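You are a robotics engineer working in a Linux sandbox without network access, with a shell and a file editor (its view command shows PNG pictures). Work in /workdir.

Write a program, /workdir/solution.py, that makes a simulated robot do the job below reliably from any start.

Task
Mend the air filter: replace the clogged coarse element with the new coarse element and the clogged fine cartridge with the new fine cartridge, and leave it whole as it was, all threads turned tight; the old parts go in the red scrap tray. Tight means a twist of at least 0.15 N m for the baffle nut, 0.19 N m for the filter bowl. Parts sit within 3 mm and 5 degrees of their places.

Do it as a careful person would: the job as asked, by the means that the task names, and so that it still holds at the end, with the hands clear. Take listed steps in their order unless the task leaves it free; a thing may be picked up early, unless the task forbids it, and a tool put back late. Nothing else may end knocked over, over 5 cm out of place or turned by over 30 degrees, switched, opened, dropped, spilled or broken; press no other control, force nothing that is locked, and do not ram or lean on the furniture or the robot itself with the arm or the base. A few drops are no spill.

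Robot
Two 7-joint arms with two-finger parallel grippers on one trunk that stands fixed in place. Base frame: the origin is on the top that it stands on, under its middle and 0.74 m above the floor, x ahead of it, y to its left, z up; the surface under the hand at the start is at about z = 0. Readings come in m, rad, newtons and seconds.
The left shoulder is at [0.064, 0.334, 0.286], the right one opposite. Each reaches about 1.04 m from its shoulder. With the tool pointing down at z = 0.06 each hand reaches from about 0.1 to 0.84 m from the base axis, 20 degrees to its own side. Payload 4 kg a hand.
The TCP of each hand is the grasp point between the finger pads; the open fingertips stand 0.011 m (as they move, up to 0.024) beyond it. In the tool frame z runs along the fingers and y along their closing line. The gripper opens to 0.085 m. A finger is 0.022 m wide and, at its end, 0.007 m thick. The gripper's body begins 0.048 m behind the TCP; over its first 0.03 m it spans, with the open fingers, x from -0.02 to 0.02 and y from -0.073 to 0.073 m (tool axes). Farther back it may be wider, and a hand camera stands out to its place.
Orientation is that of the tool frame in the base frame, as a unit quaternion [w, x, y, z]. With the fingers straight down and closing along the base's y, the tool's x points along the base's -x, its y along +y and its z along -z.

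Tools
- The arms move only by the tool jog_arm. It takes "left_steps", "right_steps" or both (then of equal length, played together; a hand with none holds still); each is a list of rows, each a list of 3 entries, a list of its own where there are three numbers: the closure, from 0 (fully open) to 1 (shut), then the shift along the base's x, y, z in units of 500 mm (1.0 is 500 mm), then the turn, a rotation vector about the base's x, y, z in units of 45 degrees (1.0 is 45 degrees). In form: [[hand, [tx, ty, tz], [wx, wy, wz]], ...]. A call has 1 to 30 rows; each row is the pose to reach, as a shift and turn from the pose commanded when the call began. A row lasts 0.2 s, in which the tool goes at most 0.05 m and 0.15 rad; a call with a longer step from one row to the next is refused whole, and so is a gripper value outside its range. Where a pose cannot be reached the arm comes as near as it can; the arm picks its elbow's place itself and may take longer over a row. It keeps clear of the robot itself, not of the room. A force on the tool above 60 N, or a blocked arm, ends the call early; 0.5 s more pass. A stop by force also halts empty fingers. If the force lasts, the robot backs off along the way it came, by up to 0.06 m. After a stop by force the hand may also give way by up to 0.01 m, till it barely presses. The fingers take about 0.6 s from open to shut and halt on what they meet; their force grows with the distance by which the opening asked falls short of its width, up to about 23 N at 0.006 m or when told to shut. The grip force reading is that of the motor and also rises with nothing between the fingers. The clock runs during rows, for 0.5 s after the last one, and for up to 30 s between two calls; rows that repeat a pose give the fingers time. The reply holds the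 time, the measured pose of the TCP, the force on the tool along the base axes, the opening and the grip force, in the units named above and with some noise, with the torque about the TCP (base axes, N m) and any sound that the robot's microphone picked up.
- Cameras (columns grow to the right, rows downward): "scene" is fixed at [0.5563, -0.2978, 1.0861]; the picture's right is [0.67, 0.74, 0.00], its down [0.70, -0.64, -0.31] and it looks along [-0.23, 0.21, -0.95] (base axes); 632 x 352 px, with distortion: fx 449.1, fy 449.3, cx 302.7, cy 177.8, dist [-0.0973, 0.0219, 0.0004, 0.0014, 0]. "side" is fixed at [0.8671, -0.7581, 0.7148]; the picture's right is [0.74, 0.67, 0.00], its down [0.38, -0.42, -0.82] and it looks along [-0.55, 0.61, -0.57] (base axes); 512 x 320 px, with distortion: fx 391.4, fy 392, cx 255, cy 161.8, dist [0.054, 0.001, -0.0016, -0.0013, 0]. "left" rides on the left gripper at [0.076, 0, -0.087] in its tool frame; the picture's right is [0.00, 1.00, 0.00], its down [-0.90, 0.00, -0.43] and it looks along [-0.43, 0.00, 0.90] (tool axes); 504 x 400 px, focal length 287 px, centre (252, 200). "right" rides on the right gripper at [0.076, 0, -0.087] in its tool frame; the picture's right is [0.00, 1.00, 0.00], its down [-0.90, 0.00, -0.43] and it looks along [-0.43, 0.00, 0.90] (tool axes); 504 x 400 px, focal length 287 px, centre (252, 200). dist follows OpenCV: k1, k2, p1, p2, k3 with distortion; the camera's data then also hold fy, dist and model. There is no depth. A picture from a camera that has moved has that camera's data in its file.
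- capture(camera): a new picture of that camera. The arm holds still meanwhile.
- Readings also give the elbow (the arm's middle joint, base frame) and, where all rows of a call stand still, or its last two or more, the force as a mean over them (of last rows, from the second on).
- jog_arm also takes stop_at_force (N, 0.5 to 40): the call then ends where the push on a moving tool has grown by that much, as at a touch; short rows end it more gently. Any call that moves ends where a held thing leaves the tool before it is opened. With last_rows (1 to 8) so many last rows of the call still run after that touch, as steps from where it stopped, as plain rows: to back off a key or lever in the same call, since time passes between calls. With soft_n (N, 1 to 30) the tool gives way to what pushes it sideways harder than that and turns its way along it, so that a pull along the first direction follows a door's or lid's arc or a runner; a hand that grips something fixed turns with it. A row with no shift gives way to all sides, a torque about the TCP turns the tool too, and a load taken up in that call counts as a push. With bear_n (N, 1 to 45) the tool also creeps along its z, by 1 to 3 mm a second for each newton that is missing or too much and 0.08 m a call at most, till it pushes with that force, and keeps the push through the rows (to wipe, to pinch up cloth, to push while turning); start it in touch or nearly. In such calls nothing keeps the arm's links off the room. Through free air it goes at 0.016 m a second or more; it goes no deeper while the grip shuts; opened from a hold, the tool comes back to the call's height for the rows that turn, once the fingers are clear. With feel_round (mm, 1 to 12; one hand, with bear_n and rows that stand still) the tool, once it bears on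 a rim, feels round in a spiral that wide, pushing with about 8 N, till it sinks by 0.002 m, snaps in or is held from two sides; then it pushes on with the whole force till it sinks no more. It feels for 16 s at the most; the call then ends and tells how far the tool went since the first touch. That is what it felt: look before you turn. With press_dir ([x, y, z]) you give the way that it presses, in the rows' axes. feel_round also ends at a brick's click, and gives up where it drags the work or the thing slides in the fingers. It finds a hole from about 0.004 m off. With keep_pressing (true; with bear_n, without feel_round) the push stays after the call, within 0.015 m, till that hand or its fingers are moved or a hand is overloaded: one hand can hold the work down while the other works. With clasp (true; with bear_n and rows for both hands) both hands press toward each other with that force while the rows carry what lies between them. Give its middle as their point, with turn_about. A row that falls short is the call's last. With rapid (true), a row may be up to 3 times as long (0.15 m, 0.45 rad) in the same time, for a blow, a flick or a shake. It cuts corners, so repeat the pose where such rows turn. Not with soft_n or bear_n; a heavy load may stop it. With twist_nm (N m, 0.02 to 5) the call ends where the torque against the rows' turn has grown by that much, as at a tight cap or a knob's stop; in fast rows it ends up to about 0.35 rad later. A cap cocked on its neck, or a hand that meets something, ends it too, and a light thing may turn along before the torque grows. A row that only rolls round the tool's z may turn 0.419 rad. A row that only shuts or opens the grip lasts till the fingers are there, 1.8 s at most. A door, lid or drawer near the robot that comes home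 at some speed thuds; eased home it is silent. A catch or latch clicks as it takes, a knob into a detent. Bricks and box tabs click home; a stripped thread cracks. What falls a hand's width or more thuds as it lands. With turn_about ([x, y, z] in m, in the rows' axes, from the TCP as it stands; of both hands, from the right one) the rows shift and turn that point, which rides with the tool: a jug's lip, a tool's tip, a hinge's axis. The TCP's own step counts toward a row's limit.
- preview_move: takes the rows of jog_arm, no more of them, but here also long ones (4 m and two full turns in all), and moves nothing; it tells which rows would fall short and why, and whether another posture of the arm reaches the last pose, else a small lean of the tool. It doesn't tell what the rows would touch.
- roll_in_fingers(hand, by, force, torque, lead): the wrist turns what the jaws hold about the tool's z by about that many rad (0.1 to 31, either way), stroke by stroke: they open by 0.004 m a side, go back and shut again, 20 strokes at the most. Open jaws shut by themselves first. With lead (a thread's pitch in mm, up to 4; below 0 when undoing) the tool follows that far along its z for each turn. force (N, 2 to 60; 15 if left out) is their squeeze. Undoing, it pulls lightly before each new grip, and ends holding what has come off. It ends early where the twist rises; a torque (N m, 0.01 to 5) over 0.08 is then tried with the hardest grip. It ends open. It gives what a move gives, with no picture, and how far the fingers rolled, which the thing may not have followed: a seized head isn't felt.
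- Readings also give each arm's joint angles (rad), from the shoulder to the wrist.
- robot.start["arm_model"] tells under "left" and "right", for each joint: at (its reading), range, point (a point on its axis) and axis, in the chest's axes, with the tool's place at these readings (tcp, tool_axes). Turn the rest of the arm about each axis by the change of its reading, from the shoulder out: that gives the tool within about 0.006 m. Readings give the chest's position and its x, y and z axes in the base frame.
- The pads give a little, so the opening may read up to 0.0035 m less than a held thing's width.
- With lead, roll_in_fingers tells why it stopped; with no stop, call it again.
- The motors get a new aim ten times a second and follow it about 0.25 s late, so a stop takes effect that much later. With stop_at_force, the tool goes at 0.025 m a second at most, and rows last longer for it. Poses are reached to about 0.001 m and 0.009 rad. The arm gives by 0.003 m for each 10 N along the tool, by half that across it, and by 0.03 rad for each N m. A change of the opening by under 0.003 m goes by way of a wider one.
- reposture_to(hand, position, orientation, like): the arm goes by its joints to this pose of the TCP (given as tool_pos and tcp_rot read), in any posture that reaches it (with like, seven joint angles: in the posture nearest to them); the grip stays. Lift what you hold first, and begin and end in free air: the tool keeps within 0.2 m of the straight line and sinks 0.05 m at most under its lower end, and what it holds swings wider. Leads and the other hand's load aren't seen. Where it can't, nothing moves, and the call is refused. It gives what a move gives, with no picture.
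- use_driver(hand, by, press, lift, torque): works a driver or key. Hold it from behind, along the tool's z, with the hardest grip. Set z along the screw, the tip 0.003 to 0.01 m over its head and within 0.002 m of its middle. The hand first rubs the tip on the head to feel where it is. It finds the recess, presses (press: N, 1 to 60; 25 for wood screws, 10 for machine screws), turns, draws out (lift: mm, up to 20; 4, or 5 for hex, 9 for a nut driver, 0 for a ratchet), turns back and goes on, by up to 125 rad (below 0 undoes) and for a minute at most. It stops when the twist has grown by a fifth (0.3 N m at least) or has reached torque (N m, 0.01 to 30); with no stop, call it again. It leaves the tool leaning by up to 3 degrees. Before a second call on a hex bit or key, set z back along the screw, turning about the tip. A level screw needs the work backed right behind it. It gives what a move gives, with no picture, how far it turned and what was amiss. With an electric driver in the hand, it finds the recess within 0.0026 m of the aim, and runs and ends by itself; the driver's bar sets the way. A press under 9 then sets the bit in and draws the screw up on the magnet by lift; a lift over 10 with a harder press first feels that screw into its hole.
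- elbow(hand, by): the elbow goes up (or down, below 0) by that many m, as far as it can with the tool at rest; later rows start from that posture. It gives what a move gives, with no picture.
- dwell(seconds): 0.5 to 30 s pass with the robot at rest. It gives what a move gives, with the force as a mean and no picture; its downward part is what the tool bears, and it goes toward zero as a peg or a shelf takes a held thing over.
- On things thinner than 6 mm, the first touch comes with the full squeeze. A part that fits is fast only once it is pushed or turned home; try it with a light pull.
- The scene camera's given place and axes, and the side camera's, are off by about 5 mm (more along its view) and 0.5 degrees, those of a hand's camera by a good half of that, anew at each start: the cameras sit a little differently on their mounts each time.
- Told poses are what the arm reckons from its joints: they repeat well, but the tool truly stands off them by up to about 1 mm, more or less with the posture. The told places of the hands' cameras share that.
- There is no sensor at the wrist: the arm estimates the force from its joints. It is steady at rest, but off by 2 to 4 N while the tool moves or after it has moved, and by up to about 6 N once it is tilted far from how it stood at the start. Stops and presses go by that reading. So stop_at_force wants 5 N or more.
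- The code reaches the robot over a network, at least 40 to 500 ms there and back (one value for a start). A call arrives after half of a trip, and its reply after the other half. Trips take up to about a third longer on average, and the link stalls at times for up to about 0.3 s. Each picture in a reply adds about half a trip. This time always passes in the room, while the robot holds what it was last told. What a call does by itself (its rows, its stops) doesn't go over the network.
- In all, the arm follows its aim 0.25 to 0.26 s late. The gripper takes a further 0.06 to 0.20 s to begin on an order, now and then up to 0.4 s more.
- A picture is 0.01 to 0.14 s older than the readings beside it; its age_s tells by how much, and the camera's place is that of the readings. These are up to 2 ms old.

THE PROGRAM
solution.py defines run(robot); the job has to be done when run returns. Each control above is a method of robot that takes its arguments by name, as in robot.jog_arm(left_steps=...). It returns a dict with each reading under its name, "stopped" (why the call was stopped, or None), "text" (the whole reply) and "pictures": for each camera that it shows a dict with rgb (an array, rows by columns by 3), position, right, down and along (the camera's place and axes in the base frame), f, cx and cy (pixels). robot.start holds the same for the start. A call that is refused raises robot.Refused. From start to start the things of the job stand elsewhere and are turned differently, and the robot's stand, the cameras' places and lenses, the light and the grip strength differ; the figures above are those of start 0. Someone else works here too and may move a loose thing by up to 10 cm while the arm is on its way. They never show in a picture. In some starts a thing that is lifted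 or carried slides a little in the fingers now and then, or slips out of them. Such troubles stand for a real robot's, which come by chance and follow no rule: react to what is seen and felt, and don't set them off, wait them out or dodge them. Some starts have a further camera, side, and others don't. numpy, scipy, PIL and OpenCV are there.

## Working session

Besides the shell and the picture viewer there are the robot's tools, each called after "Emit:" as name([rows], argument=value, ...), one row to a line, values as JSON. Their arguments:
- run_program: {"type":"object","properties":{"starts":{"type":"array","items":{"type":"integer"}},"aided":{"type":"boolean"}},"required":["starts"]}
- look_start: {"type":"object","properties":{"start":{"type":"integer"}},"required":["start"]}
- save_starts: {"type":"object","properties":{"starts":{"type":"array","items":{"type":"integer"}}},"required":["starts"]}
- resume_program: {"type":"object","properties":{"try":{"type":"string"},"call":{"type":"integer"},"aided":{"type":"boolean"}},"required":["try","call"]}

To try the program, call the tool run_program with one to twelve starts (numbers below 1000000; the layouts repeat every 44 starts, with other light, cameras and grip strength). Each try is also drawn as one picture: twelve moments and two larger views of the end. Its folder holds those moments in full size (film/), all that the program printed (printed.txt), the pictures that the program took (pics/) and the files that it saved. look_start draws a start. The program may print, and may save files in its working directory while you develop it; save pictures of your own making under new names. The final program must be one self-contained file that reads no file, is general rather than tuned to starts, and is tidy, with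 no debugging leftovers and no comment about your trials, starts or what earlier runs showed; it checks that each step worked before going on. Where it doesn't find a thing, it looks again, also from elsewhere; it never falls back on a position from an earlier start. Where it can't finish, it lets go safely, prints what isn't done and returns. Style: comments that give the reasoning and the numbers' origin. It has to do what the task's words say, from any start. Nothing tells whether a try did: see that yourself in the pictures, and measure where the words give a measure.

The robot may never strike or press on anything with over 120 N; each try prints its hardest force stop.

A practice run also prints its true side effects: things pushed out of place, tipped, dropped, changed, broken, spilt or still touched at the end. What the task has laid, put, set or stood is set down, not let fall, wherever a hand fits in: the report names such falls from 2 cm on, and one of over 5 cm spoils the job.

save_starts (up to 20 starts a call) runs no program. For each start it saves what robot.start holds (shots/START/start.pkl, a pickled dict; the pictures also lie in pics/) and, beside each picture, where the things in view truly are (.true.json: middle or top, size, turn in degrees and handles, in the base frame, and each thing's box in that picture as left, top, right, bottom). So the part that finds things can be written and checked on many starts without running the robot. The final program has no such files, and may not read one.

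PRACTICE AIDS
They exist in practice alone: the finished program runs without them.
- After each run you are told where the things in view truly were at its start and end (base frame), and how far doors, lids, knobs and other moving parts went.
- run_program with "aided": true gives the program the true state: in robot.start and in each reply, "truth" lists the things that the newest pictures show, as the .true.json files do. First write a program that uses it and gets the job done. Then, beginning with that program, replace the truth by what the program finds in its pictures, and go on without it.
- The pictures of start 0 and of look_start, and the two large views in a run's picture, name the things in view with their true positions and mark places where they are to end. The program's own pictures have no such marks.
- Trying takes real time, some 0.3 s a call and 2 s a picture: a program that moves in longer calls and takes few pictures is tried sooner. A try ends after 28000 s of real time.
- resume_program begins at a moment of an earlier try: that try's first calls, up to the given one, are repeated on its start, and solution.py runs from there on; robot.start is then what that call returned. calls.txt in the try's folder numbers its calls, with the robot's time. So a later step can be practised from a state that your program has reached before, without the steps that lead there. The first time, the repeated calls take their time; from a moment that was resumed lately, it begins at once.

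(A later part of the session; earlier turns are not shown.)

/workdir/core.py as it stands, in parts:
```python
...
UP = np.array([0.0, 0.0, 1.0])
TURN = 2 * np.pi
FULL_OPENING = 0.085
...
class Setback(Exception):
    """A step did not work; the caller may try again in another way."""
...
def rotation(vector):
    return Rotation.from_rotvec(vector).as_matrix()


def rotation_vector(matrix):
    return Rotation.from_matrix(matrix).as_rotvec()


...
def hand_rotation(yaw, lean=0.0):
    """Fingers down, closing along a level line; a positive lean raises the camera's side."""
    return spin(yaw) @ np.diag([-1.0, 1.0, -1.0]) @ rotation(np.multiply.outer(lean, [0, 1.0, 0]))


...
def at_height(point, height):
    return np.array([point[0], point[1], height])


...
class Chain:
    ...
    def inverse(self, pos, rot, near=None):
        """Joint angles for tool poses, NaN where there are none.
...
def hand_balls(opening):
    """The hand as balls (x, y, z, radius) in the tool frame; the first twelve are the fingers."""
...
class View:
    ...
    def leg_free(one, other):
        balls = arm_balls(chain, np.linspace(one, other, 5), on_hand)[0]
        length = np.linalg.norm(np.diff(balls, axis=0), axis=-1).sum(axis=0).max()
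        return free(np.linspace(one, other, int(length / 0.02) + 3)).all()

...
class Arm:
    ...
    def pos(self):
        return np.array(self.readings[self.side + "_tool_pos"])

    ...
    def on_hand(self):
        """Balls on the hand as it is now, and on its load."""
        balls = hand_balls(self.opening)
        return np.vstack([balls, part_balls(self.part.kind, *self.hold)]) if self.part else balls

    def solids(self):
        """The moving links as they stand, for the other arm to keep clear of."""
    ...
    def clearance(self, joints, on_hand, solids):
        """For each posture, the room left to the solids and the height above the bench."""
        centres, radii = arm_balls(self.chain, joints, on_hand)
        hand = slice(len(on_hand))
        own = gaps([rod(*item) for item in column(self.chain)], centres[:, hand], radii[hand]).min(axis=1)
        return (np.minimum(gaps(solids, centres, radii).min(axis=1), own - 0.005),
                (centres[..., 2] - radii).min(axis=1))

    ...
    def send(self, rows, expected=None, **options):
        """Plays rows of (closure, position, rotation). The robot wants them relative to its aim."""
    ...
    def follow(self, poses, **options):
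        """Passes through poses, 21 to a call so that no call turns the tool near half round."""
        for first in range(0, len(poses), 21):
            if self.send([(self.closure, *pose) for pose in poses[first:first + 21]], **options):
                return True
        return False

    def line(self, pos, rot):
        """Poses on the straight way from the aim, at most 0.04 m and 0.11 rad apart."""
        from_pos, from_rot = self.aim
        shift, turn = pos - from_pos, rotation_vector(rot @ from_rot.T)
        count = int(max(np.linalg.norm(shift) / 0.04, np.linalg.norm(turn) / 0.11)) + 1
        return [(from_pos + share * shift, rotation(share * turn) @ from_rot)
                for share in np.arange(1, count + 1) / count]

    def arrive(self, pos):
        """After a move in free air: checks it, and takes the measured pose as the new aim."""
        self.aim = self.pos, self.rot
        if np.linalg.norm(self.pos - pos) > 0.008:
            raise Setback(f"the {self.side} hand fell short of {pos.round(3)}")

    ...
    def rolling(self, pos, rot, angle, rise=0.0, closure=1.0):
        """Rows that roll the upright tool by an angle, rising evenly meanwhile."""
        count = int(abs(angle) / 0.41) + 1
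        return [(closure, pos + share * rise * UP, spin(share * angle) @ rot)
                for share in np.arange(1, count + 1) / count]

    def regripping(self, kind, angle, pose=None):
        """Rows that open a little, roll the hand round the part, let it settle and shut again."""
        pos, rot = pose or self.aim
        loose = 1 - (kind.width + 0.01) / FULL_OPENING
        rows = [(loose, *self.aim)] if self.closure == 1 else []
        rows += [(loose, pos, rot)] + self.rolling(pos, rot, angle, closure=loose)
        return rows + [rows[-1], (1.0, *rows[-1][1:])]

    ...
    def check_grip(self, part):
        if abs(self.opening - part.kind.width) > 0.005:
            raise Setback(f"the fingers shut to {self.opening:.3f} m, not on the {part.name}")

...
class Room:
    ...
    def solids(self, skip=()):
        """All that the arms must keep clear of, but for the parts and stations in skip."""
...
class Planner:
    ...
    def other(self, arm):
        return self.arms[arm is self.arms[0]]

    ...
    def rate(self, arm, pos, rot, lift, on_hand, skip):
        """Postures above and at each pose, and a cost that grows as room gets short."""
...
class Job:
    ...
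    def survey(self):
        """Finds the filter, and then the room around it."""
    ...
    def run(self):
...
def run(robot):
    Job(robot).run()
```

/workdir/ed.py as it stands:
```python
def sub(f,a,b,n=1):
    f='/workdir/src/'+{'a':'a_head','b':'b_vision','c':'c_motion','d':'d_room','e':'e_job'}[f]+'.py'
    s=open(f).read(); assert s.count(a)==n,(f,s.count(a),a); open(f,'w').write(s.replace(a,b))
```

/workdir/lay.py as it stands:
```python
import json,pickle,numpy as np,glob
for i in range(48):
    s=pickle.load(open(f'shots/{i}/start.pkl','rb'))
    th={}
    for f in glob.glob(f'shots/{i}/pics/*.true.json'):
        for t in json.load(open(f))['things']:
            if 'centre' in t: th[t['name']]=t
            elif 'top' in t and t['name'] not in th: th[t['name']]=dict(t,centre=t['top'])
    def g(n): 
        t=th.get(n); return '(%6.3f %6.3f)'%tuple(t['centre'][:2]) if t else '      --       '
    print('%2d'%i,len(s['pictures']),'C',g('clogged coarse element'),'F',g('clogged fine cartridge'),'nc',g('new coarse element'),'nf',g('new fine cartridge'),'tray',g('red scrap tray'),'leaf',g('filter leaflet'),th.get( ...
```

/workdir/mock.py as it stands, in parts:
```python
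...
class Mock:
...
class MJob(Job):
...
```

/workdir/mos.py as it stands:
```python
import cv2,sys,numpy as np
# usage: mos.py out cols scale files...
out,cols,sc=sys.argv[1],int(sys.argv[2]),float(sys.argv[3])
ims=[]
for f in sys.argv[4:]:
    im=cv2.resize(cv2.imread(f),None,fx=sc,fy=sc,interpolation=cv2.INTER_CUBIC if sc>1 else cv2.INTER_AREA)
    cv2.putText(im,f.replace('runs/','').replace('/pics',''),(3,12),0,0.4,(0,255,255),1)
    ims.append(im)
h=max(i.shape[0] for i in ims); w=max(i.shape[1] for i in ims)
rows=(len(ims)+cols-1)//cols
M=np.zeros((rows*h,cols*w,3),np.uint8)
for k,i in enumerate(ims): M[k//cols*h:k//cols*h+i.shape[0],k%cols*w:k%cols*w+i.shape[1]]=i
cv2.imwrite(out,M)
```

```bash
cd /workdir; grep -v ^Both mock1.txt | tail -9 | cut -c1-200; python mos.py v/a.png 2 1 shots/16/pics/000_scene.png shots/16/pics/000_left.png shots/16/pics/000_right.png $(ls shots/16/pics/000_side.png 2>/dev/null); python lay.py | cut -c1-125 | head -44; top -bn1 | head -12 | tail -6
```

```text
== 27 t 716 calls 283 cpu 27 q3 1.66 rep 11 ['right', 'right'] [ 7.  8. -0.] (True, 'bench', 'bench', True, 1, [[-0.6, -0.31], [0.59, 0.53]]) 
== 28 t 679 calls 270 cpu 28 q3 1.86 rep 8 ['right', 'right'] [7. 5. 0.] (True, 'bench', 'bench', True, 0, [[-0.6, -0.31], [0.59, 0.53]]) 
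== 29 t 739 calls 301 cpu 8 q3 1.07 rep 11 ['right', 'right'] [-1. -6. -2.] (True, 'bench', 'bench', True, 1, [[-0.6, -0.32], [0.6, 0.54]]) 
== 30 t 735 calls 303 cpu 32 q3 0.85 rep 13 ['left', 'left'] [-1.  5.  0.] (True, 'bench', 'bench', True, 1, [[-0.6, -0.32], [0.6, 0.53]]) 
== 31 t 720 calls 292 cpu 86 q3 1.05 rep 14 ['right', 'right'] [ 0. -2. -1.] (True, 'bench', 'bench', True, 1, [[-0.6, -0.32], [0.59, 0.53]]) 
== 32 t 673 calls 272 cpu 6 q3 0.82 rep 9 ['left', 'left'] [-0.  6. -0.] (True, 'bench', 'bench', True, 2, [[-0.56, -0.32], [0.6, 0.54]]) 
== 33 t 758 calls 306 cpu 123 q3 1.19 rep 15 ['right', 'right'] [ 3. -4. -1.] (True, 'bench', 'bench', True, 1, [[-0.6, -0.32], [0.6, 0.53]]) 
== 34 t 697 calls 273 cpu 107 q3 1.26 rep 13 ['right', 'right'] [-0.  3.  1.] (True, 'bench', 'bench', True, 1, [[-0.59, -0.32], [0.59, 0.52]]) 
== 35 t 736 calls 294 cpu 7 q3 1.24 rep 18 ['right', 'right'] [  0. -15.   1.] (True, 'bench', 'bench', True, 0, [[-0.61, -0.32], [0.6, 0.54]]) 
 0 4 C ( 0.318 -0.100) F ( 0.422 -0.100) nc ( 0.127  0.036) nf ( 0.232 -0.195) tray ( 0.630 -0.095) leaf ( 0.405  0.147) -6.0
 1 4 C ( 0.200 -0.018) F ( 0.200 -0.122) nc ( 0.090  0.148) nf ( 0.107  0.258) tray ( 0.205 -0.330) leaf ( 0.488 -0.097) -87.
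 2 4 C ( 0.200  0.082) F ( 0.200 -0.022) nc ( 0.300  0.085) nf ( 0.148  0.262) tray ( 0.205 -0.230) leaf ( 0.512 -0.007) -83.
 3 4 C ( 0.200 -0.018) F ( 0.200 -0.122) nc ( 0.284  0.215) nf ( 0.196  0.144) tray ( 0.205 -0.330) leaf ( 0.489 -0.104) -103
 4 4 C ( 0.200  0.132) F ( 0.200  0.028) nc ( 0.103  0.139) nf ( 0.203  0.284) tray ( 0.205 -0.180) leaf ( 0.500  0.216) -94.
 5 4 C ( 0.318 -0.100) F ( 0.422 -0.100) nc ( 0.100 -0.225) nf ( 0.318  0.043) tray ( 0.630 -0.095) leaf ( 0.370  0.248) 13.0
 6 4 C ( 0.150  0.132) F ( 0.150  0.028) nc ( 0.196  0.358) nf ( 0.166  0.246) tray ( 0.155 -0.180) leaf ( 0.456  0.124) -82.
 7 4 C ( 0.318 -0.100) F ( 0.422 -0.100) nc ( 0.184 -0.017) nf ( 0.040 -0.166) tray ( 0.630 -0.095) leaf ( 0.452  0.125) -9.0
 8 4 C ( 0.150  0.132) F ( 0.150  0.028) nc ( 0.281  0.034) nf ( 0.198  0.247) tray ( 0.155 -0.180) leaf ( 0.478  0.042) -82.
 9 4 C ( 0.318 -0.100) F ( 0.422 -0.100) nc ( 0.213  0.015) nf ( 0.268 -0.226) tray ( 0.630 -0.095) leaf ( 0.489  0.127) -2.0
10 4 C ( 0.200  0.082) F ( 0.200 -0.022) nc ( 0.105  0.089) nf ( 0.003  0.146) tray ( 0.205 -0.230) leaf ( 0.490 -0.062) -102
11 4 C ( 0.318 -0.100) F ( 0.422 -0.100) nc ( 0.497 -0.240) nf ( 0.111 -0.045) tray ( 0.630 -0.095) leaf ( 0.442  0.173) 16.0
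12 4 C ( 0.318 -0.100) F ( 0.422 -0.100) nc ( 0.064 -0.225) nf ( 0.144  0.057) tray ( 0.630 -0.095) leaf ( 0.450  0.112) -8.0
13 4 C ( 0.200  0.082) F ( 0.200 -0.022) nc ( 0.151  0.211) nf ( 0.296  0.027) tray ( 0.205 -0.230) leaf ( 0.481 -0.050) -78.
14 4 C ( 0.318 -0.100) F ( 0.422 -0.100) nc ( 0.153  0.011) nf ( 0.116 -0.094) tray ( 0.630 -0.095) leaf ( 0.471  0.151) 14.0
15 4 C ( 0.200  0.132) F ( 0.200  0.028) nc ( 0.229  0.331) nf ( 0.097  0.096) tray ( 0.205 -0.180) leaf ( 0.499  0.182) -86.
16 4 C ( 0.150 -0.232) F ( 0.150 -0.128) nc ( 0.259 -0.229) nf ( 0.262 -0.388) tray ( 0.145  0.080) leaf       --        None
17 4 C ( 0.318 -0.100) F ( 0.422 -0.100) nc ( 0.310 -0.228) nf ( 0.160 -0.065) tray ( 0.630 -0.095) leaf ( 0.466  0.179) 0.0 
18 4 C ( 0.200 -0.118) F ( 0.200 -0.222) nc ( 0.378 -0.150) nf ( 0.104  0.184) tray ( 0.205 -0.430) leaf ( 0.524 -0.088) -95.
19 4 C ( 0.200 -0.118) F ( 0.200 -0.222) nc ( 0.102 -0.230) nf ( 0.158  0.182) tray ( 0.205 -0.430) leaf ( 0.476 -0.159) -103
20 4 C ( 0.318 -0.100) F ( 0.422 -0.100) nc ( 0.120 -0.072) nf ( 0.346 -0.211) tray ( 0.630 -0.095) leaf ( 0.321  0.125) 0.0 
21 4 C ( 0.318 -0.100) F ( 0.422 -0.100) nc ( 0.208 -0.152) nf ( 0.183  0.094) tray ( 0.630 -0.095) leaf ( 0.443  0.083) 0.0 
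22 4 C ( 0.318 -0.100) F ( 0.422 -0.100) nc ( 0.118 -0.240) nf ( 0.306 -0.238) tray ( 0.630 -0.095) leaf ( 0.402  0.186) 8.0 
23 4 C ( 0.318 -0.100) F ( 0.422 -0.100) nc ( 0.066 -0.214) nf ( 0.200 -0.052) tray ( 0.630 -0.095) leaf ( 0.333  0.121) 7.0 
24 4 C ( 0.200  0.082) F ( 0.200 -0.022) nc ( 0.183  0.238) nf ( 0.054  0.128) tray ( 0.205 -0.230) leaf ( 0.455  0.067) -69.
25 4 C ( 0.318 -0.100) F ( 0.422 -0.100) nc ( 0.109 -0.049) nf ( 0.206 -0.148) tray ( 0.630 -0.095) leaf ( 0.288  0.114) -6.0
26 4 C ( 0.318 -0.100) F ( 0.422 -0.100) nc ( 0.188  0.097) nf ( 0.239 -0.186) tray ( 0.630 -0.095) leaf ( 0.456  0.152) 3.0 
27 4 C ( 0.200  0.082) F ( 0.200 -0.022) nc ( 0.216  0.218) nf ( 0.303  0.265) tray ( 0.205 -0.230) leaf ( 0.474 -0.009) -70.
28 4 C ( 0.200  0.082) F ( 0.200 -0.022) nc ( 0.233  0.299) nf ( 0.354  0.140) tray ( 0.205 -0.230) leaf ( 0.530 -0.011) -93.
29 4 C ( 0.318 -0.100) F ( 0.422 -0.100) nc ( 0.148  0.101) nf ( 0.048 -0.216) tray ( 0.630 -0.095) leaf ( 0.421  0.185) 8.0 
30 4 C ( 0.200 -0.018) F ( 0.200 -0.122) nc ( 0.174  0.150) nf ( 0.119 -0.062) tray ( 0.205 -0.330) leaf ( 0.539 -0.014) -103
31 4 C ( 0.318 -0.100) F ( 0.422 -0.100) nc ( 0.482 -0.021) nf ( 0.045 -0.167) tray ( 0.630 -0.095) leaf ( 0.427  0.154) 4.0 
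32 4 C ( 0.200 -0.118) F ( 0.200 -0.222) nc ( 0.160  0.034) nf ( 0.304 -0.192) tray ( 0.205 -0.430) leaf ( 0.516 -0.168) -111
33 4 C ( 0.318 -0.100) F ( 0.422 -0.100) nc ( 0.152 -0.295) nf ( 0.251 -0.201) tray ( 0.630 -0.095) leaf ( 0.333  0.124) -9.0
34 4 C ( 0.318 -0.100) F ( 0.422 -0.100) nc ( 0.484 -0.198) nf ( 0.410  0.038) tray ( 0.630 -0.095) leaf ( 0.372  0.241) 15.0
35 4 C ( 0.318 -0.100) F ( 0.422 -0.100) nc ( 0.104 -0.239) nf ( 0.205 -0.066) tray ( 0.630 -0.095) leaf ( 0.388  0.120) -3.0
36 4 C ( 0.318 -0.100) F ( 0.422 -0.100) nc ( 0.174 -0.084) nf ( 0.204 -0.149) tray ( 0.630 -0.095) leaf ( 0.387  0.177) -21.
37 4 C ( 0.200  0.082) F ( 0.200 -0.022) nc ( 0.152  0.294) nf ( 0.216  0.272) tray ( 0.205 -0.230) leaf ( 0.505  0.040) -98.
38 4 C ( 0.318 -0.100) F ( 0.422 -0.100) nc ( 0.313 -0.230) nf ( 0.302 -0.004) tray ( 0.630 -0.095) leaf ( 0.412  0.196) -15.
39 4 C ( 0.200  0.082) F ( 0.200 -0.022) nc ( 0.350  0.180) nf ( 0.043  0.245) tray ( 0.205 -0.230) leaf ( 0.537 -0.040) -104
40 4 C       --        F ( 0.200 -0.022) nc ( 0.200  0.283) nf ( 0.270  0.276) tray ( 0.205 -0.230) leaf ( 0.474  0.154) -77.
41 4 C ( 0.200 -0.118) F ( 0.200 -0.222) nc ( 0.025 -0.125) nf ( 0.288  0.183) tray ( 0.205 -0.430) leaf ( 0.537 -0.079) -82.
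42 4 C ( 0.200  0.082) F ( 0.200 -0.022) nc ( 0.244  0.192) nf ( 0.294  0.028) tray ( 0.205 -0.230) leaf ( 0.492  0.043) -92.
43 4 C ( 0.200 -0.018) F ( 0.200 -0.122) nc ( 0.056 -0.123) nf ( 0.287  0.229) tray ( 0.205 -0.330) leaf ( 0.492 -0.110) -83.
  PID USER      PR  NI    VIRT    RES    SHR S  %CPU  %MEM     TIME+ COMMAND
 3443 agent     30  10  550236 169768  53360 R  98.8   4.2  19:29.33 python3.13
 3225 root      20   0       0      0      0 I   4.9   0.0   0:05.94 kdamond.0
    1 root      10 -10   65068  13132   9968 S   0.0   0.3   0:20.66 process_a+
    2 root      20   0       0      0      0 S   0.0   0.0   0:00.00 kthreadd
    3 root      20   0       0      0      0 S   0.0   0.0   0:00.00 pool_work+
```

View /workdir/v/a.png

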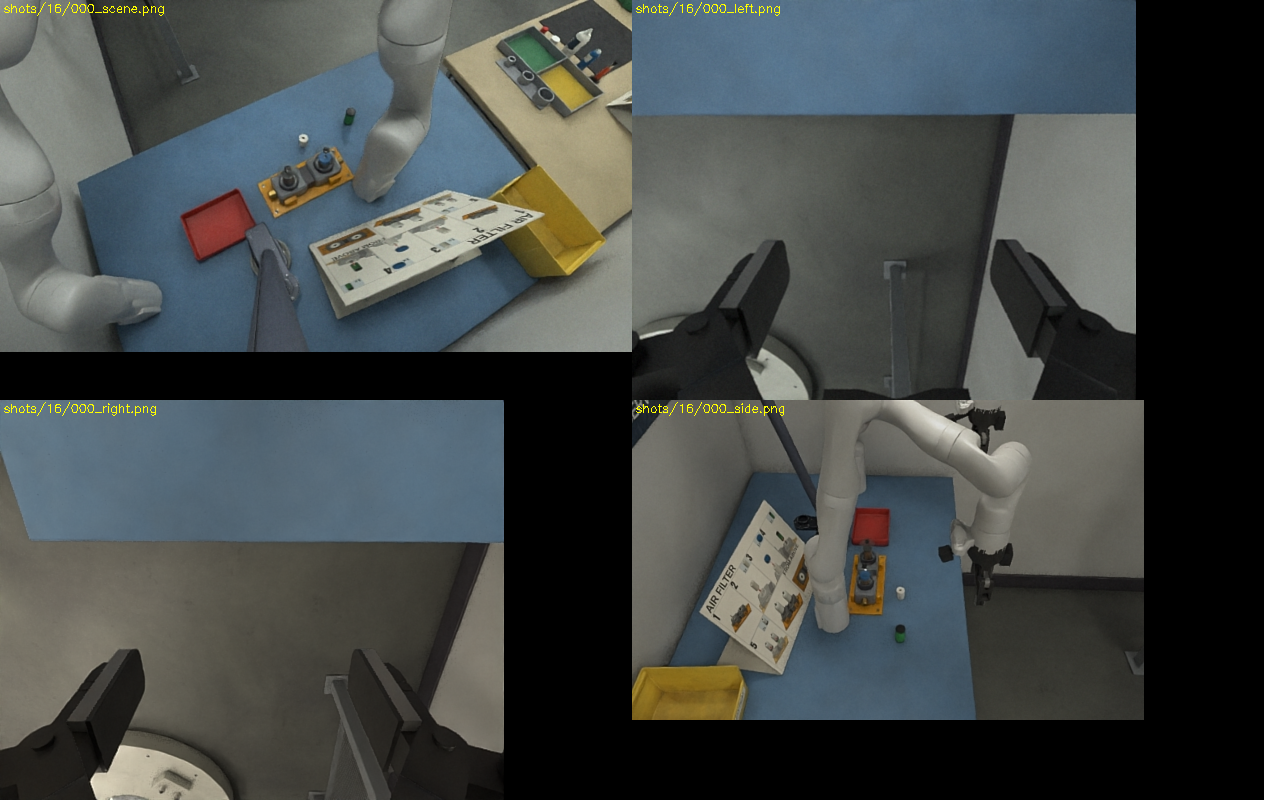

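```bash
cd /workdir; cat > t1.py <<'EOF'
from mock import *
m=Mock(16); j=MJob(m); j.survey(); r=j.room
print(r.plate,r.leaflet,r.tray,r.bins)
for arm in j.arms:
  for b in (r.coarse_bowl,r.fine_bowl):
    k=b.kind; pos=at_height(b.station.centre,k.seat+k.grip); rot=hand_rotation(np.arange(32)*TURN/32)
    q=arm.chain.inverse(pos,rot); print(arm.side,b.name,np.linalg.norm((pos-arm.chain.points[0])[:2]).round(3)); print(q[8].round(2))
    _,c=j.planner.rate(arm,pos,rot,0.09,hand_balls(k.width+0.018),(b.station,)); print(c.round(1))
    ok=np.isfinite(q).all(1)
    if ok.any():
        room,h=arm.clearance(q[ok],hand_balls(k.width+0.018),j.planner.solids(arm,(b.station,))); print((room*1000).round())
EOF
python t1.py
```

```text
[ 0.15117629 -0.17641522  1.5637634 ] [-0.03320221 -0.29983458  1.4587634 ] [0.14660961 0.08429646 1.57079633] [array([-0.27871213, -0.66101162,  0.06      ])]
left coarse filter's bowl 0.566
[1.41 0.78 0.   1.33 0.   1.04 0.16]
[inf inf inf inf inf inf inf inf inf inf inf inf inf inf inf inf 1.9 1.8
 2.8 inf inf inf inf inf inf inf inf inf inf inf inf inf]
[-16. -22. -25. -30. -35. -34. -26. -24. -20. -12.  -2.   5.   5.   5.
   6.   9.  10.   9.   7.   4.   2.   2.   5.   9.  15.  15.   9.   5.
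   5.   5.   4.  -7.]
left fine filter's bowl 0.464
[ 1.37  0.58  0.    1.73 -0.    0.83  0.2 ]
[1.3 1.4 0.9 0.3 0.2 0.2 0.2 0.2 0.2 0.2 0.3 0.3 0.3 0.5 1.1 1.6 1.6 1.7
 1.3 0.8 0.7 0.7 inf inf inf inf inf inf inf 0.5 1.  1.4]
[10.  9. 13. 19. 28. 34. 32. 29. 29. 29. 32. 34. 27. 19. 13.  9. 10.  9.
 13. 19. 28. 34. 34. 34. 34. 34. 34. 34. 27. 19. 13.  9.]
right coarse filter's bowl 0.136
[ 0.83 -0.01  0.    2.69 -0.    0.46 -2.4 ]
[inf inf inf inf inf inf inf inf inf inf inf inf inf inf inf inf inf inf
 inf inf inf inf inf inf inf inf inf inf inf inf inf inf]
[-11. -17. -20. -25. -30. -29. -21. -19. -15.  -7.   3.  10.  10.  10.
  11.   9.  10.   9.  12.   9.   7.   7.  10.  14.  20.  20.  14.  10.
  10.  10.   9.  -2.]
right fine filter's bowl 0.225
[ 1.15  0.17  0.    2.46 -0.    0.51 -2.72]
[1.8 1.9 1.5 inf inf inf inf inf inf inf 0.3 0.3 0.3 0.4 1.  1.4 1.3 1.4
 0.9 0.4 0.2 0.2 0.3 0.3 0.3 0.3 0.4 0.4 0.5 0.7 1.3 1.8]
[10.  9. 13. 19. 28. 34. 32. 29. 29. 29. 32. 34. 27. 19. 13.  9. 10.  9.
 13. 19. 28. 34. 34. 34. 34. 34. 34. 34. 27. 19. 13.  9.]
```

```bash
cd /workdir; pkill -f mock.py; cat > t2.py <<'EOF'
from mock import *
import cProfile,pstats,signal
i=int(sys.argv[1]); m=Mock(i); j=MJob(m)
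def h(*a): raise KeyboardInterrupt
signal.signal(signal.SIGALRM,h); signal.alarm(60)
p=cProfile.Profile()
try: p.runcall(j.run)
except KeyboardInterrupt: traceback.print_exc(limit=-9)
pstats.Stats(p).sort_stats('cumtime').print_stats(16)
EOF
python t2.py 36 2>&1 | cut -c1-150 | grep -v '^ *[~^]*$' | head -60; python t2.py 33 2>&1 | cut -c1-150 | tail -22
```

```text
Traceback (most recent call last):
  File "/workdir/core.py", line 1567, in insert
    self.travel(reach)
  File "/workdir/core.py", line 1357, in travel
    self.make_way(arm, [arm.joints, *reach.postures])
  File "/workdir/core.py", line 1350, in make_way
    if self.go(other, goal, *(item[0] for item in other.chain.forward(goal)[:2])):
  File "/workdir/core.py", line 1334, in go
    path = route(arm.chain, arm.joints, goal, on_hand,
  File "/workdir/core.py", line 636, in route
    verdicts[one, other] = leg_free(nodes[one], nodes[other])
  File "/workdir/core.py", line 602, in leg_free
    balls = arm_balls(chain, np.linspace(one, other, 5), on_hand)[0]
  File "/workdir/core.py", line 248, in arm_balls
    tcp, rot, points, _ = chain.forward(joints)
  File "/workdir/core.py", line 176, in forward
    shift = points[-1] - rot @ self.points[k]
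  File "/workdir/t2.py", line 4, in h
    def h(*a): raise KeyboardInterrupt
KeyboardInterrupt
         21108336 function calls (21093754 primitive calls) in 60.001 seconds
   Ordered by: cumulative time
   List reduced from 483 to 16 due to restriction <16>
   ncalls  tottime  percall  cumtime  percall filename:lineno(function)
        1    0.000    0.000   60.001   60.001 /workdir/core.py:1713(run)
        5    0.000    0.000   60.001   12.000 /workdir/mock.py:111(attempt)
        5    0.000    0.000   60.001   12.000 /workdir/core.py:1701(attempt)
       11    0.001    0.000   54.968    4.997 /workdir/core.py:1353(travel)
       40    0.006    0.000   54.384    1.360 /workdir/core.py:1330(go)
        8    0.002    0.000   54.221    6.778 /workdir/core.py:1341(make_way)
       40    1.375    0.034   54.002    1.350 /workdir/core.py:585(route)
    13487    0.253    0.000   43.199    0.003 /workdir/core.py:601(leg_free)
    13586    0.455    0.000   37.231    0.003 /workdir/core.py:595(free)
        6    0.000    0.000   32.099    5.350 /workdir/core.py:1361(approach)
    13668    0.370    0.000   31.000    0.002 /workdir/core.py:697(clearance)
    13626    0.059    0.000   29.962    0.002 /workdir/core.py:1335(<lambda>)
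        2    0.000    0.000   22.855   11.427 /workdir/core.py:1629(remove)
    27358   11.797    0.000   20.665    0.001 /workdir/core.py:561(gaps)
        3    0.000    0.000   19.119    6.373 /workdir/core.py:1547(take_off)
        1    0.000    0.000   16.362   16.362 /workdir/core.py:1637(scrap)
   Ordered by: cumulative time
   List reduced from 487 to 16 due to restriction <16>

   ncalls  tottime  percall  cumtime  percall filename:lineno(function)
        1    0.000    0.000   60.000   60.000 /workdir/core.py:1713(run)
        5    0.000    0.000   60.000   12.000 /workdir/mock.py:111(attempt)
        5    0.000    0.000   60.000   12.000 /workdir/core.py:1701(attempt)
       11    0.001    0.000   51.907    4.719 /workdir/core.py:1353(travel)
       40    0.009    0.000   51.383    1.285 /workdir/core.py:1330(go)
       40    1.362    0.034   50.892    1.272 /workdir/core.py:585(route)
        8    0.002    0.000   50.857    6.357 /workdir/core.py:1341(make_way)
    13918    0.228    0.000   40.385    0.003 /workdir/core.py:601(leg_free)
    14022    0.426    0.000   34.520    0.002 /workdir/core.py:595(free)
    14169    0.358    0.000   28.671    0.002 /workdir/core.py:697(clearance)
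    14062    0.047    0.000   27.614    0.002 /workdir/core.py:1335(<lambda>)
        6    0.000    0.000   26.948    4.491 /workdir/core.py:1361(approach)
        2    0.000    0.000   22.819   11.409 /workdir/core.py:1629(remove)
    28428   10.431    0.000   18.264    0.001 /workdir/core.py:561(gaps)
        4    0.000    0.000   18.187    4.547 /workdir/core.py:1391(set_down)
        3    0.000    0.000   16.191    5.397 /workdir/core.py:1547(take_off)
```

```bash
cd /workdir; cat > t1.py <<'EOF'
from mock import *
np.set_printoptions(linewidth=200,suppress=True)
class J(MJob):
    def go(s,arm,goal,pos,rot):
        q=arm.joints; t=time.process_time(); p0=arm.pos
        solids=s.planner.solids(arm)+s.planner.other(arm).solids()
        c=np.minimum(*arm.clearance(np.linspace(q,goal,12),arm.on_hand(),solids))
        ok=super().go(arm,goal,pos,rot)
        print(arm.side,ok,'%.1fs'%(time.process_time()-t),p0.round(2),pos.round(2),q.round(1),goal.round(1),(c*1000).round())
        s.k=getattr(s,'k',0)+1
        if s.k>9: raise SystemExit
        return ok
J(Mock(int(sys.argv[1]))).run()
EOF
python t1.py 33; python t1.py 36
```

```text
left False 1.0s [ 0.38 -0.02  0.44] [-0.3   0.12  0.44] [ 1.   0.4  0.4  0.9 -0.2  1.8  2.4] [2.6 0.3 0.  1.1 0.  1.8 1.6] [ 46.  47.  48.  50.  52.  52.   9. -29. -71. -40.  16.  67.]
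left False 1.2s [ 0.38 -0.02  0.44] [-0.3   0.12  0.34] [ 1.   0.4  0.4  0.9 -0.2  1.8  2.4] [2.6 0.3 0.  1.4 0.  1.4 1.6] [ 46.  47.  48.  50.  52.  53.  14. -16. -72. -18.  45.  67.]
left False 1.1s [ 0.38 -0.02  0.44] [-0.35  0.22  0.44] [ 1.   0.4  0.4  0.9 -0.2  1.8  2.4] [2.9 0.3 0.  1.1 0.  1.8 1.6] [ 46.  47.  49.  51.  53.  18. -23. -72. -31.  35.  67.  64.]
left False 1.3s [ 0.38 -0.02  0.44] [-0.35  0.22  0.34] [ 1.   0.4  0.4  0.9 -0.2  1.8  2.4] [2.9 0.3 0.  1.4 0.  1.4 1.6] [ 46.  47.  49.  51.  53.  24. -12. -68.  -9.  61.  67.  64.]
right True 0.0s [ 0.36 -0.28  0.4 ] [ 0.32 -0.1   0.21] [ 1.9 -0.5  1.2  1.6  0.4  1.7  2.4] [ 0.7  0.2  0.   2.   0.   1.  -0.3] [104.  84.  65.  48.  24.   2. -11. -26. -40. -41. -39. -36.]
right True 0.0s [ 0.32 -0.1   0.21] [ 0.32 -0.1   0.21] [ 0.7  0.2  0.   2.   0.   1.  -0.3] [ 0.7  0.2  0.   2.   0.   1.  -0.3] [-36. -36. -36. -36. -36. -36. -36. -36. -36. -36. -36. -36.]
left False 1.7s [ 0.38 -0.02  0.44] [-0.3   0.12  0.44] [ 1.   0.4  0.4  0.9 -0.2  1.8  2.4] [2.6 0.3 0.  1.1 0.  1.8 1.6] [-27. -75. -64. -11.  52.  52.   9. -29. -71. -40.  16.  67.]
left False 1.2s [ 0.38 -0.02  0.44] [-0.3   0.12  0.34] [ 1.   0.4  0.4  0.9 -0.2  1.8  2.4] [2.6 0.3 0.  1.4 0.  1.4 1.6] [-27. -69. -69.  -7.  52.  53.  14. -16. -72. -18.  45.  67.]
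left False 1.4s [ 0.38 -0.02  0.44] [-0.35  0.22  0.44] [ 1.   0.4  0.4  0.9 -0.2  1.8  2.4] [2.9 0.3 0.  1.1 0.  1.8 1.6] [-27. -71. -52.  16.  53.  18. -23. -72. -31.  35.  67.  64.]
left False 1.6s [ 0.38 -0.02  0.44] [-0.35  0.22  0.34] [ 1.   0.4  0.4  0.9 -0.2  1.8  2.4] [2.9 0.3 0.  1.4 0.  1.4 1.6] [-27. -68. -53.  21.  53.  24. -12. -68.  -9.  61.  67.  64.]
left False 1.4s [0.46 0.02 0.4 ] [-0.3   0.12  0.44] [ 0.7  0.5  0.1  0.9 -0.1  1.8  2.5] [2.6 0.3 0.  1.1 0.  1.8 1.6] [ 66.  44. -31. -20. -14.  61.  34. -10. -57. -46.  13.  64.]
left False 1.5s [0.46 0.02 0.4 ] [-0.3   0.12  0.34] [ 0.7  0.5  0.1  0.9 -0.1  1.8  2.5] [2.6 0.3 0.  1.4 0.  1.4 1.6] [ 66.  45. -33. -24.  -5.  64.  36.  -3. -59. -25.  42.  64.]
left False 1.5s [0.46 0.02 0.4 ] [-0.35  0.22  0.44] [ 0.7  0.5  0.1  0.9 -0.1  1.8  2.5] [2.9 0.3 0.  1.1 0.  1.8 1.6] [ 66.  31. -37. -14.  21.  53.   3. -50. -39.  28.  64.  61.]
left False 1.4s [0.46 0.02 0.4 ] [-0.35  0.22  0.34] [ 0.7  0.5  0.1  0.9 -0.1  1.8  2.5] [2.9 0.3 0.  1.4 0.  1.4 1.6] [ 66.  32. -39. -17.  25.  52.   6. -57. -19.  52.  63.  60.]
right True 0.0s [ 0.3  -0.22  0.41] [ 0.32 -0.1   0.21] [ 1.5 -0.2  0.8  1.6  0.2  1.7  2.5] [ 0.7  0.2  0.   2.  -0.   1.  -0.3] [116.  99.  85.  74.  49.  28.  17.  23.  23.  16.  11.   8.]
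right True 0.0s [ 0.32 -0.1   0.21] [ 0.32 -0.1   0.21] [ 0.7  0.2  0.   2.  -0.   1.  -0.3] [ 0.7  0.2  0.   2.  -0.   1.  -0.3] [8. 8. 8. 8. 8. 8. 8. 8. 8. 8. 8. 8.]
left False 0.9s [0.46 0.02 0.4 ] [-0.3   0.12  0.44] [ 0.7  0.5  0.1  0.9 -0.1  1.8  2.5] [2.6 0.3 0.  1.1 0.  1.8 1.6] [ 34. -37. -95. -56.  11.  64.  34. -10. -57. -46.  13.  64.]
left False 1.7s [0.46 0.02 0.4 ] [-0.3   0.12  0.34] [ 0.7  0.5  0.1  0.9 -0.1  1.8  2.5] [2.6 0.3 0.  1.4 0.  1.4 1.6] [ 34. -43. -99. -51.  14.  54.  36.  -3. -59. -25.  42.  64.]
left False 1.4s [0.46 0.02 0.4 ] [-0.35  0.22  0.44] [ 0.7  0.5  0.1  0.9 -0.1  1.8  2.5] [2.9 0.3 0.  1.1 0.  1.8 1.6] [ 34. -43. -92. -30.  46.  53.   3. -50. -39.  28.  64.  61.]
left False 1.7s [0.46 0.02 0.4 ] [-0.35  0.22  0.34] [ 0.7  0.5  0.1  0.9 -0.1  1.8  2.5] [2.9 0.3 0.  1.4 0.  1.4 1.6] [ 34. -50. -91. -29.  41.  52.   6. -57. -19.  52.  63.  60.]
```

```bash
cd /workdir; ls runs/021_start0/pics/*.png runs/020_start105/pics/*.png | tr '\n' ' '; cat runs/020_start105/printed.txt | cut -c1-220 | tail -20
```

```text
runs/020_start105/pics/000_left.png runs/020_start105/pics/000_right.png runs/020_start105/pics/000_scene.png runs/020_start105/pics/000_side.png runs/020_start105/pics/002_scene.png runs/020_start105/pics/006_right.png runs/020_start105/pics/012_right.png runs/020_start105/pics/014_right.png runs/020_start105/pics/016_right.png runs/020_start105/pics/018_right.png runs/020_start105/pics/021_right.png runs/020_start105/pics/024_scene.png runs/020_start105/pics/025_right.png runs/020_start105/pics/028_scene.png runs/020_start105/pics/031_right.png runs/020_start105/pics/037_right.png runs/020_start105/pics/039_right.png runs/020_start105/pics/042_right.png runs/020_start105/pics/044_right.png runs/020_start105/pics/047_right.png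 runs/020_start105/pics/049_right.png runs/020_start105/pics/055_scene.png runs/020_start105/pics/056_scene.png runs/020_start105/pics/059_right.png runs/020_start105/pics/062_right.png runs/020_start105/pics/065_right.png runs/020_start105/pics/067_right.png runs/020_start105/pics/069_right.png runs/020_start105/pics/073_scene.png runs/020_start105/pics/074_right.png runs/021_start0/pics/000_left.png runs/021_start0/pics/000_right.png runs/021_start0/pics/000_scene.png runs/021_start0/pics/000_side.png runs/021_start0/pics/007_scene.png runs/021_start0/pics/008_side.png runs/021_start0/pics/009_right.png runs/021_start0/pics/133_right.png runs/021_start0/pics/143_right.png runs/021_start0/pics/158_right.png runs/021_start0/pics/183_right.png runs/021_start0/pics/294_right.png runs/021_start0/pics/302_right.png runs/021_start0/pics/317_right.png runs/021_start0/pics/341_right.png runs/021_start0/pics/343_right.png runs/021_start0/pics/383_right.png new coarse element at [np.float64(0.31), np.float64(-0.228), 0.24] slid [-0.0919  0.1227 -0.2017] 87 0.0
new coarse element going to [np.float64(0.31), np.float64(-0.228), 0.1] at [ 0.3086 -0.2285  0.2393] stopped in row 1 (right hand): the held thing left the tool; the commanded pose is now the measured one ['stopped in ro
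{'name': 'new coarse element', 'centre': [0.225, -0.034, 0.013], 'size': [0.026, 0.026, 0.034], 'yaw': -98.0, 'tilt': 90, 'foot_top_z': [-0.005, 0.031]} {'name': 'new coarse element', 'centre': [0.225, -0.034, 0.013], 's
new fine cartridge going to [np.float64(0.161), np.float64(-0.065), 0.24] at [ 0.1919 -0.0845  0.2402] stopped in row 7 (right hand): the held thing left the tool; the commanded pose is now the measured one ['heard: thud
{'name': 'new fine cartridge', 'centre': [0.194, -0.267, 0.014], 'size': [0.028, 0.028, 0.055], 'yaw': -75.0, 'tilt': 90, 'foot_top_z': [-0.001, 0.03]} {'name': 'new fine cartridge', 'centre': [0.194, -0.267, 0.014], 'si
done
```

```bash
cd /workdir; python - <<'EOF'
import cv2,numpy as np
fs=['021_start0/pics/158_right','021_start0/pics/183_right','021_start0/pics/317_right','021_start0/pics/341_right','021_start0/pics/302_right','020_start105/pics/074_right']
ims=[cv2.imread('runs/'+f+'.png') for f in fs]
out=np.vstack([np.hstack(ims[:3]),np.hstack(ims[3:])]); cv2.imwrite('v/a.png',out)
EOF
```

```text
(no output)
```

View /workdir/v/a.png

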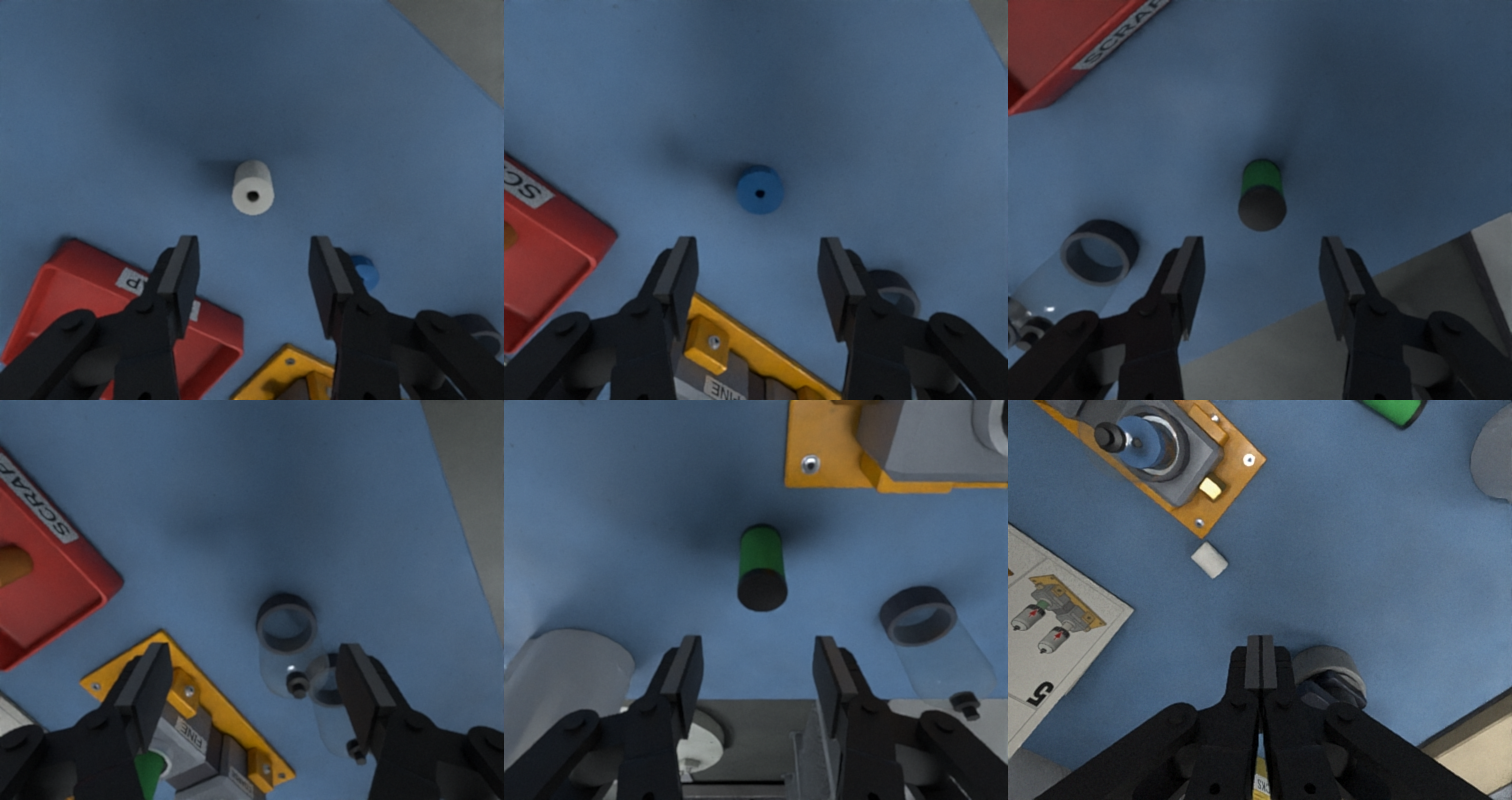

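```bash
cd /workdir; python - <<'EOF'
from ed import sub
# ---- route: never accept a goal in collision
sub('c','''    if leg_free(start, goal):
        return [goal]
''','''    if end_gaps[1] < -0.003:
        return None
    if leg_free(start, goal):
        return [goal]
''')
# ---- aim feedback
sub('c','''    def arrive(self, pos):
        """After a move in free air: checks it, and takes the measured pose as the new aim."""
        self.aim = self.pos, self.rot
        if np.linalg.norm(self.pos - pos) > 0.008:
            raise Setback(f"the {self.side} hand fell short of {pos.round(3)}")

    def glide(self, pos, rot=None, within=0.004):
        """Goes straight through free air, and makes up for what is missing if that matters."""
        rot = self.aim[1] if rot is None else rot
        for _ in range(3):
            self.follow(self.line(pos, rot))
            self.arrive(pos)
            tilt = np.linalg.norm(np.cross(self.rot[:, 2], rot[:, 2]))
            if np.abs(self.pos - pos).max() < within and tilt < 15 * within:
                break
''','''    def arrive(self):
        """After a move in free air: checks the pose, and tells whether it is as good as it gets.

        Each move ends up to a millimetre off by chance, so only a larger miss counts in full.
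        """
        pos, rot = self.aim
        shift, turn = self.pos - pos, rotation_vector(self.rot @ rot.T)
        exact = np.abs(shift).max() < 0.0012 and np.linalg.norm(turn) < 0.016
        share = 0.3 if exact else 1.0
        self.aim = pos + share * shift, rotation(share * turn) @ rot
        if np.linalg.norm(shift) > 0.008:
            raise Setback(f"the {self.side} hand fell short of {pos.round(3)}")
        return exact

    def glide(self, pos, rot=None):
        """Goes straight through free air, and makes up for what is missing."""
        rot = self.aim[1] if rot is None else rot
        for _ in range(2):
            self.follow(self.line(pos, rot))
            if self.arrive():
                break
''')
sub('c','''        self.follow([(tcp[k], tool[k]) for k in picks] + [(pos, rot)])
        self.arrive(pos)
''','''        self.follow([(tcp[k], tool[k]) for k in picks] + [(pos, rot)])
        if not self.arrive():
            self.glide(pos, rot)
''')
sub('c','''        """Rows that roll the upright tool by an angle, rising evenly meanwhile."""
        count = int(abs(angle) / 0.41) + 1
''','''        """Rows that roll the upright tool by an angle, rising evenly meanwhile.

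        The wrist manages 0.23 rad a row; at any more the arm swings its elbow round to help.
        """
        count = int(abs(angle) / 0.23) + 1
''')
sub('c','''    def regripping(self, kind, angle, pose=None):
        """Rows that open a little, roll the hand round the part, let it settle and shut again."""
        pos, rot = pose or self.aim
        loose = 1 - (kind.width + 0.01) / FULL_OPENING
        rows = [(loose, *self.aim)] if self.closure == 1 else []
        rows += [(loose, pos, rot)] + self.rolling(pos, rot, angle, closure=loose)
        return rows + [rows[-1], (1.0, *rows[-1][1:])]
''','''    def regripping(self, kind, pos, angle):
        """Rows that open a little, roll the hand round the part, let it settle and shut again."""
        rot, loose = self.aim[1], 1 - (kind.width + 0.01) / FULL_OPENING
        rows = [(self.closure, pos, rot), (loose, pos, rot)]
        rows += self.rolling(pos, rot, angle, closure=loose)
        return rows + [rows[-1], (1.0, *rows[-1][1:])]

    def regrip(self, part, pos, angle):
        self.send(self.regripping(part.kind, pos, angle))
        self.check_grip(part)
''')
sub('c','''        if self.closure < 1:
            self.send([(1.0, *self.aim)])
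        self.check_grip(part)''','''        self.send([(1.0, *self.aim)])
        self.check_grip(part)''')
sub('c','''        self.aim = self.pos - 0.0003 * force * UP, self.aim[1]
        self.send([(1.0, self.pos, self.aim[1])])''','''        self.aim = self.pos - 0.0003 * force * UP, self.aim[1]
        self.send([(1.0, self.pos, self.aim[1])])''')
sub('a','''    centre: np.ndarray = None
    arm: "Arm" = None''','''    centre: np.ndarray = None
    felt: bool = False          # whether the centre was found by touch, not only seen
    arm: "Arm" = None''')
EOF
grep -n "def rests" -A22 src/d_room.py | head -5
```

```text
310:    def rests(self, arm, needed):
311-        """Postures for an idle arm, the one least in the other's way first, with their costs."""
312-        chain, now = arm.chain, arm.joints
313-        bearing, out, height = grid(np.arange(24) * TURN / 24, (0.2, 0.3, 0.42), (0.34, 0.44)).T
314-        pos = at_height(chain.points[0], 0) + out[:, None] * spin(bearing)[:, :, 0] + np.outer(height, UP)
```

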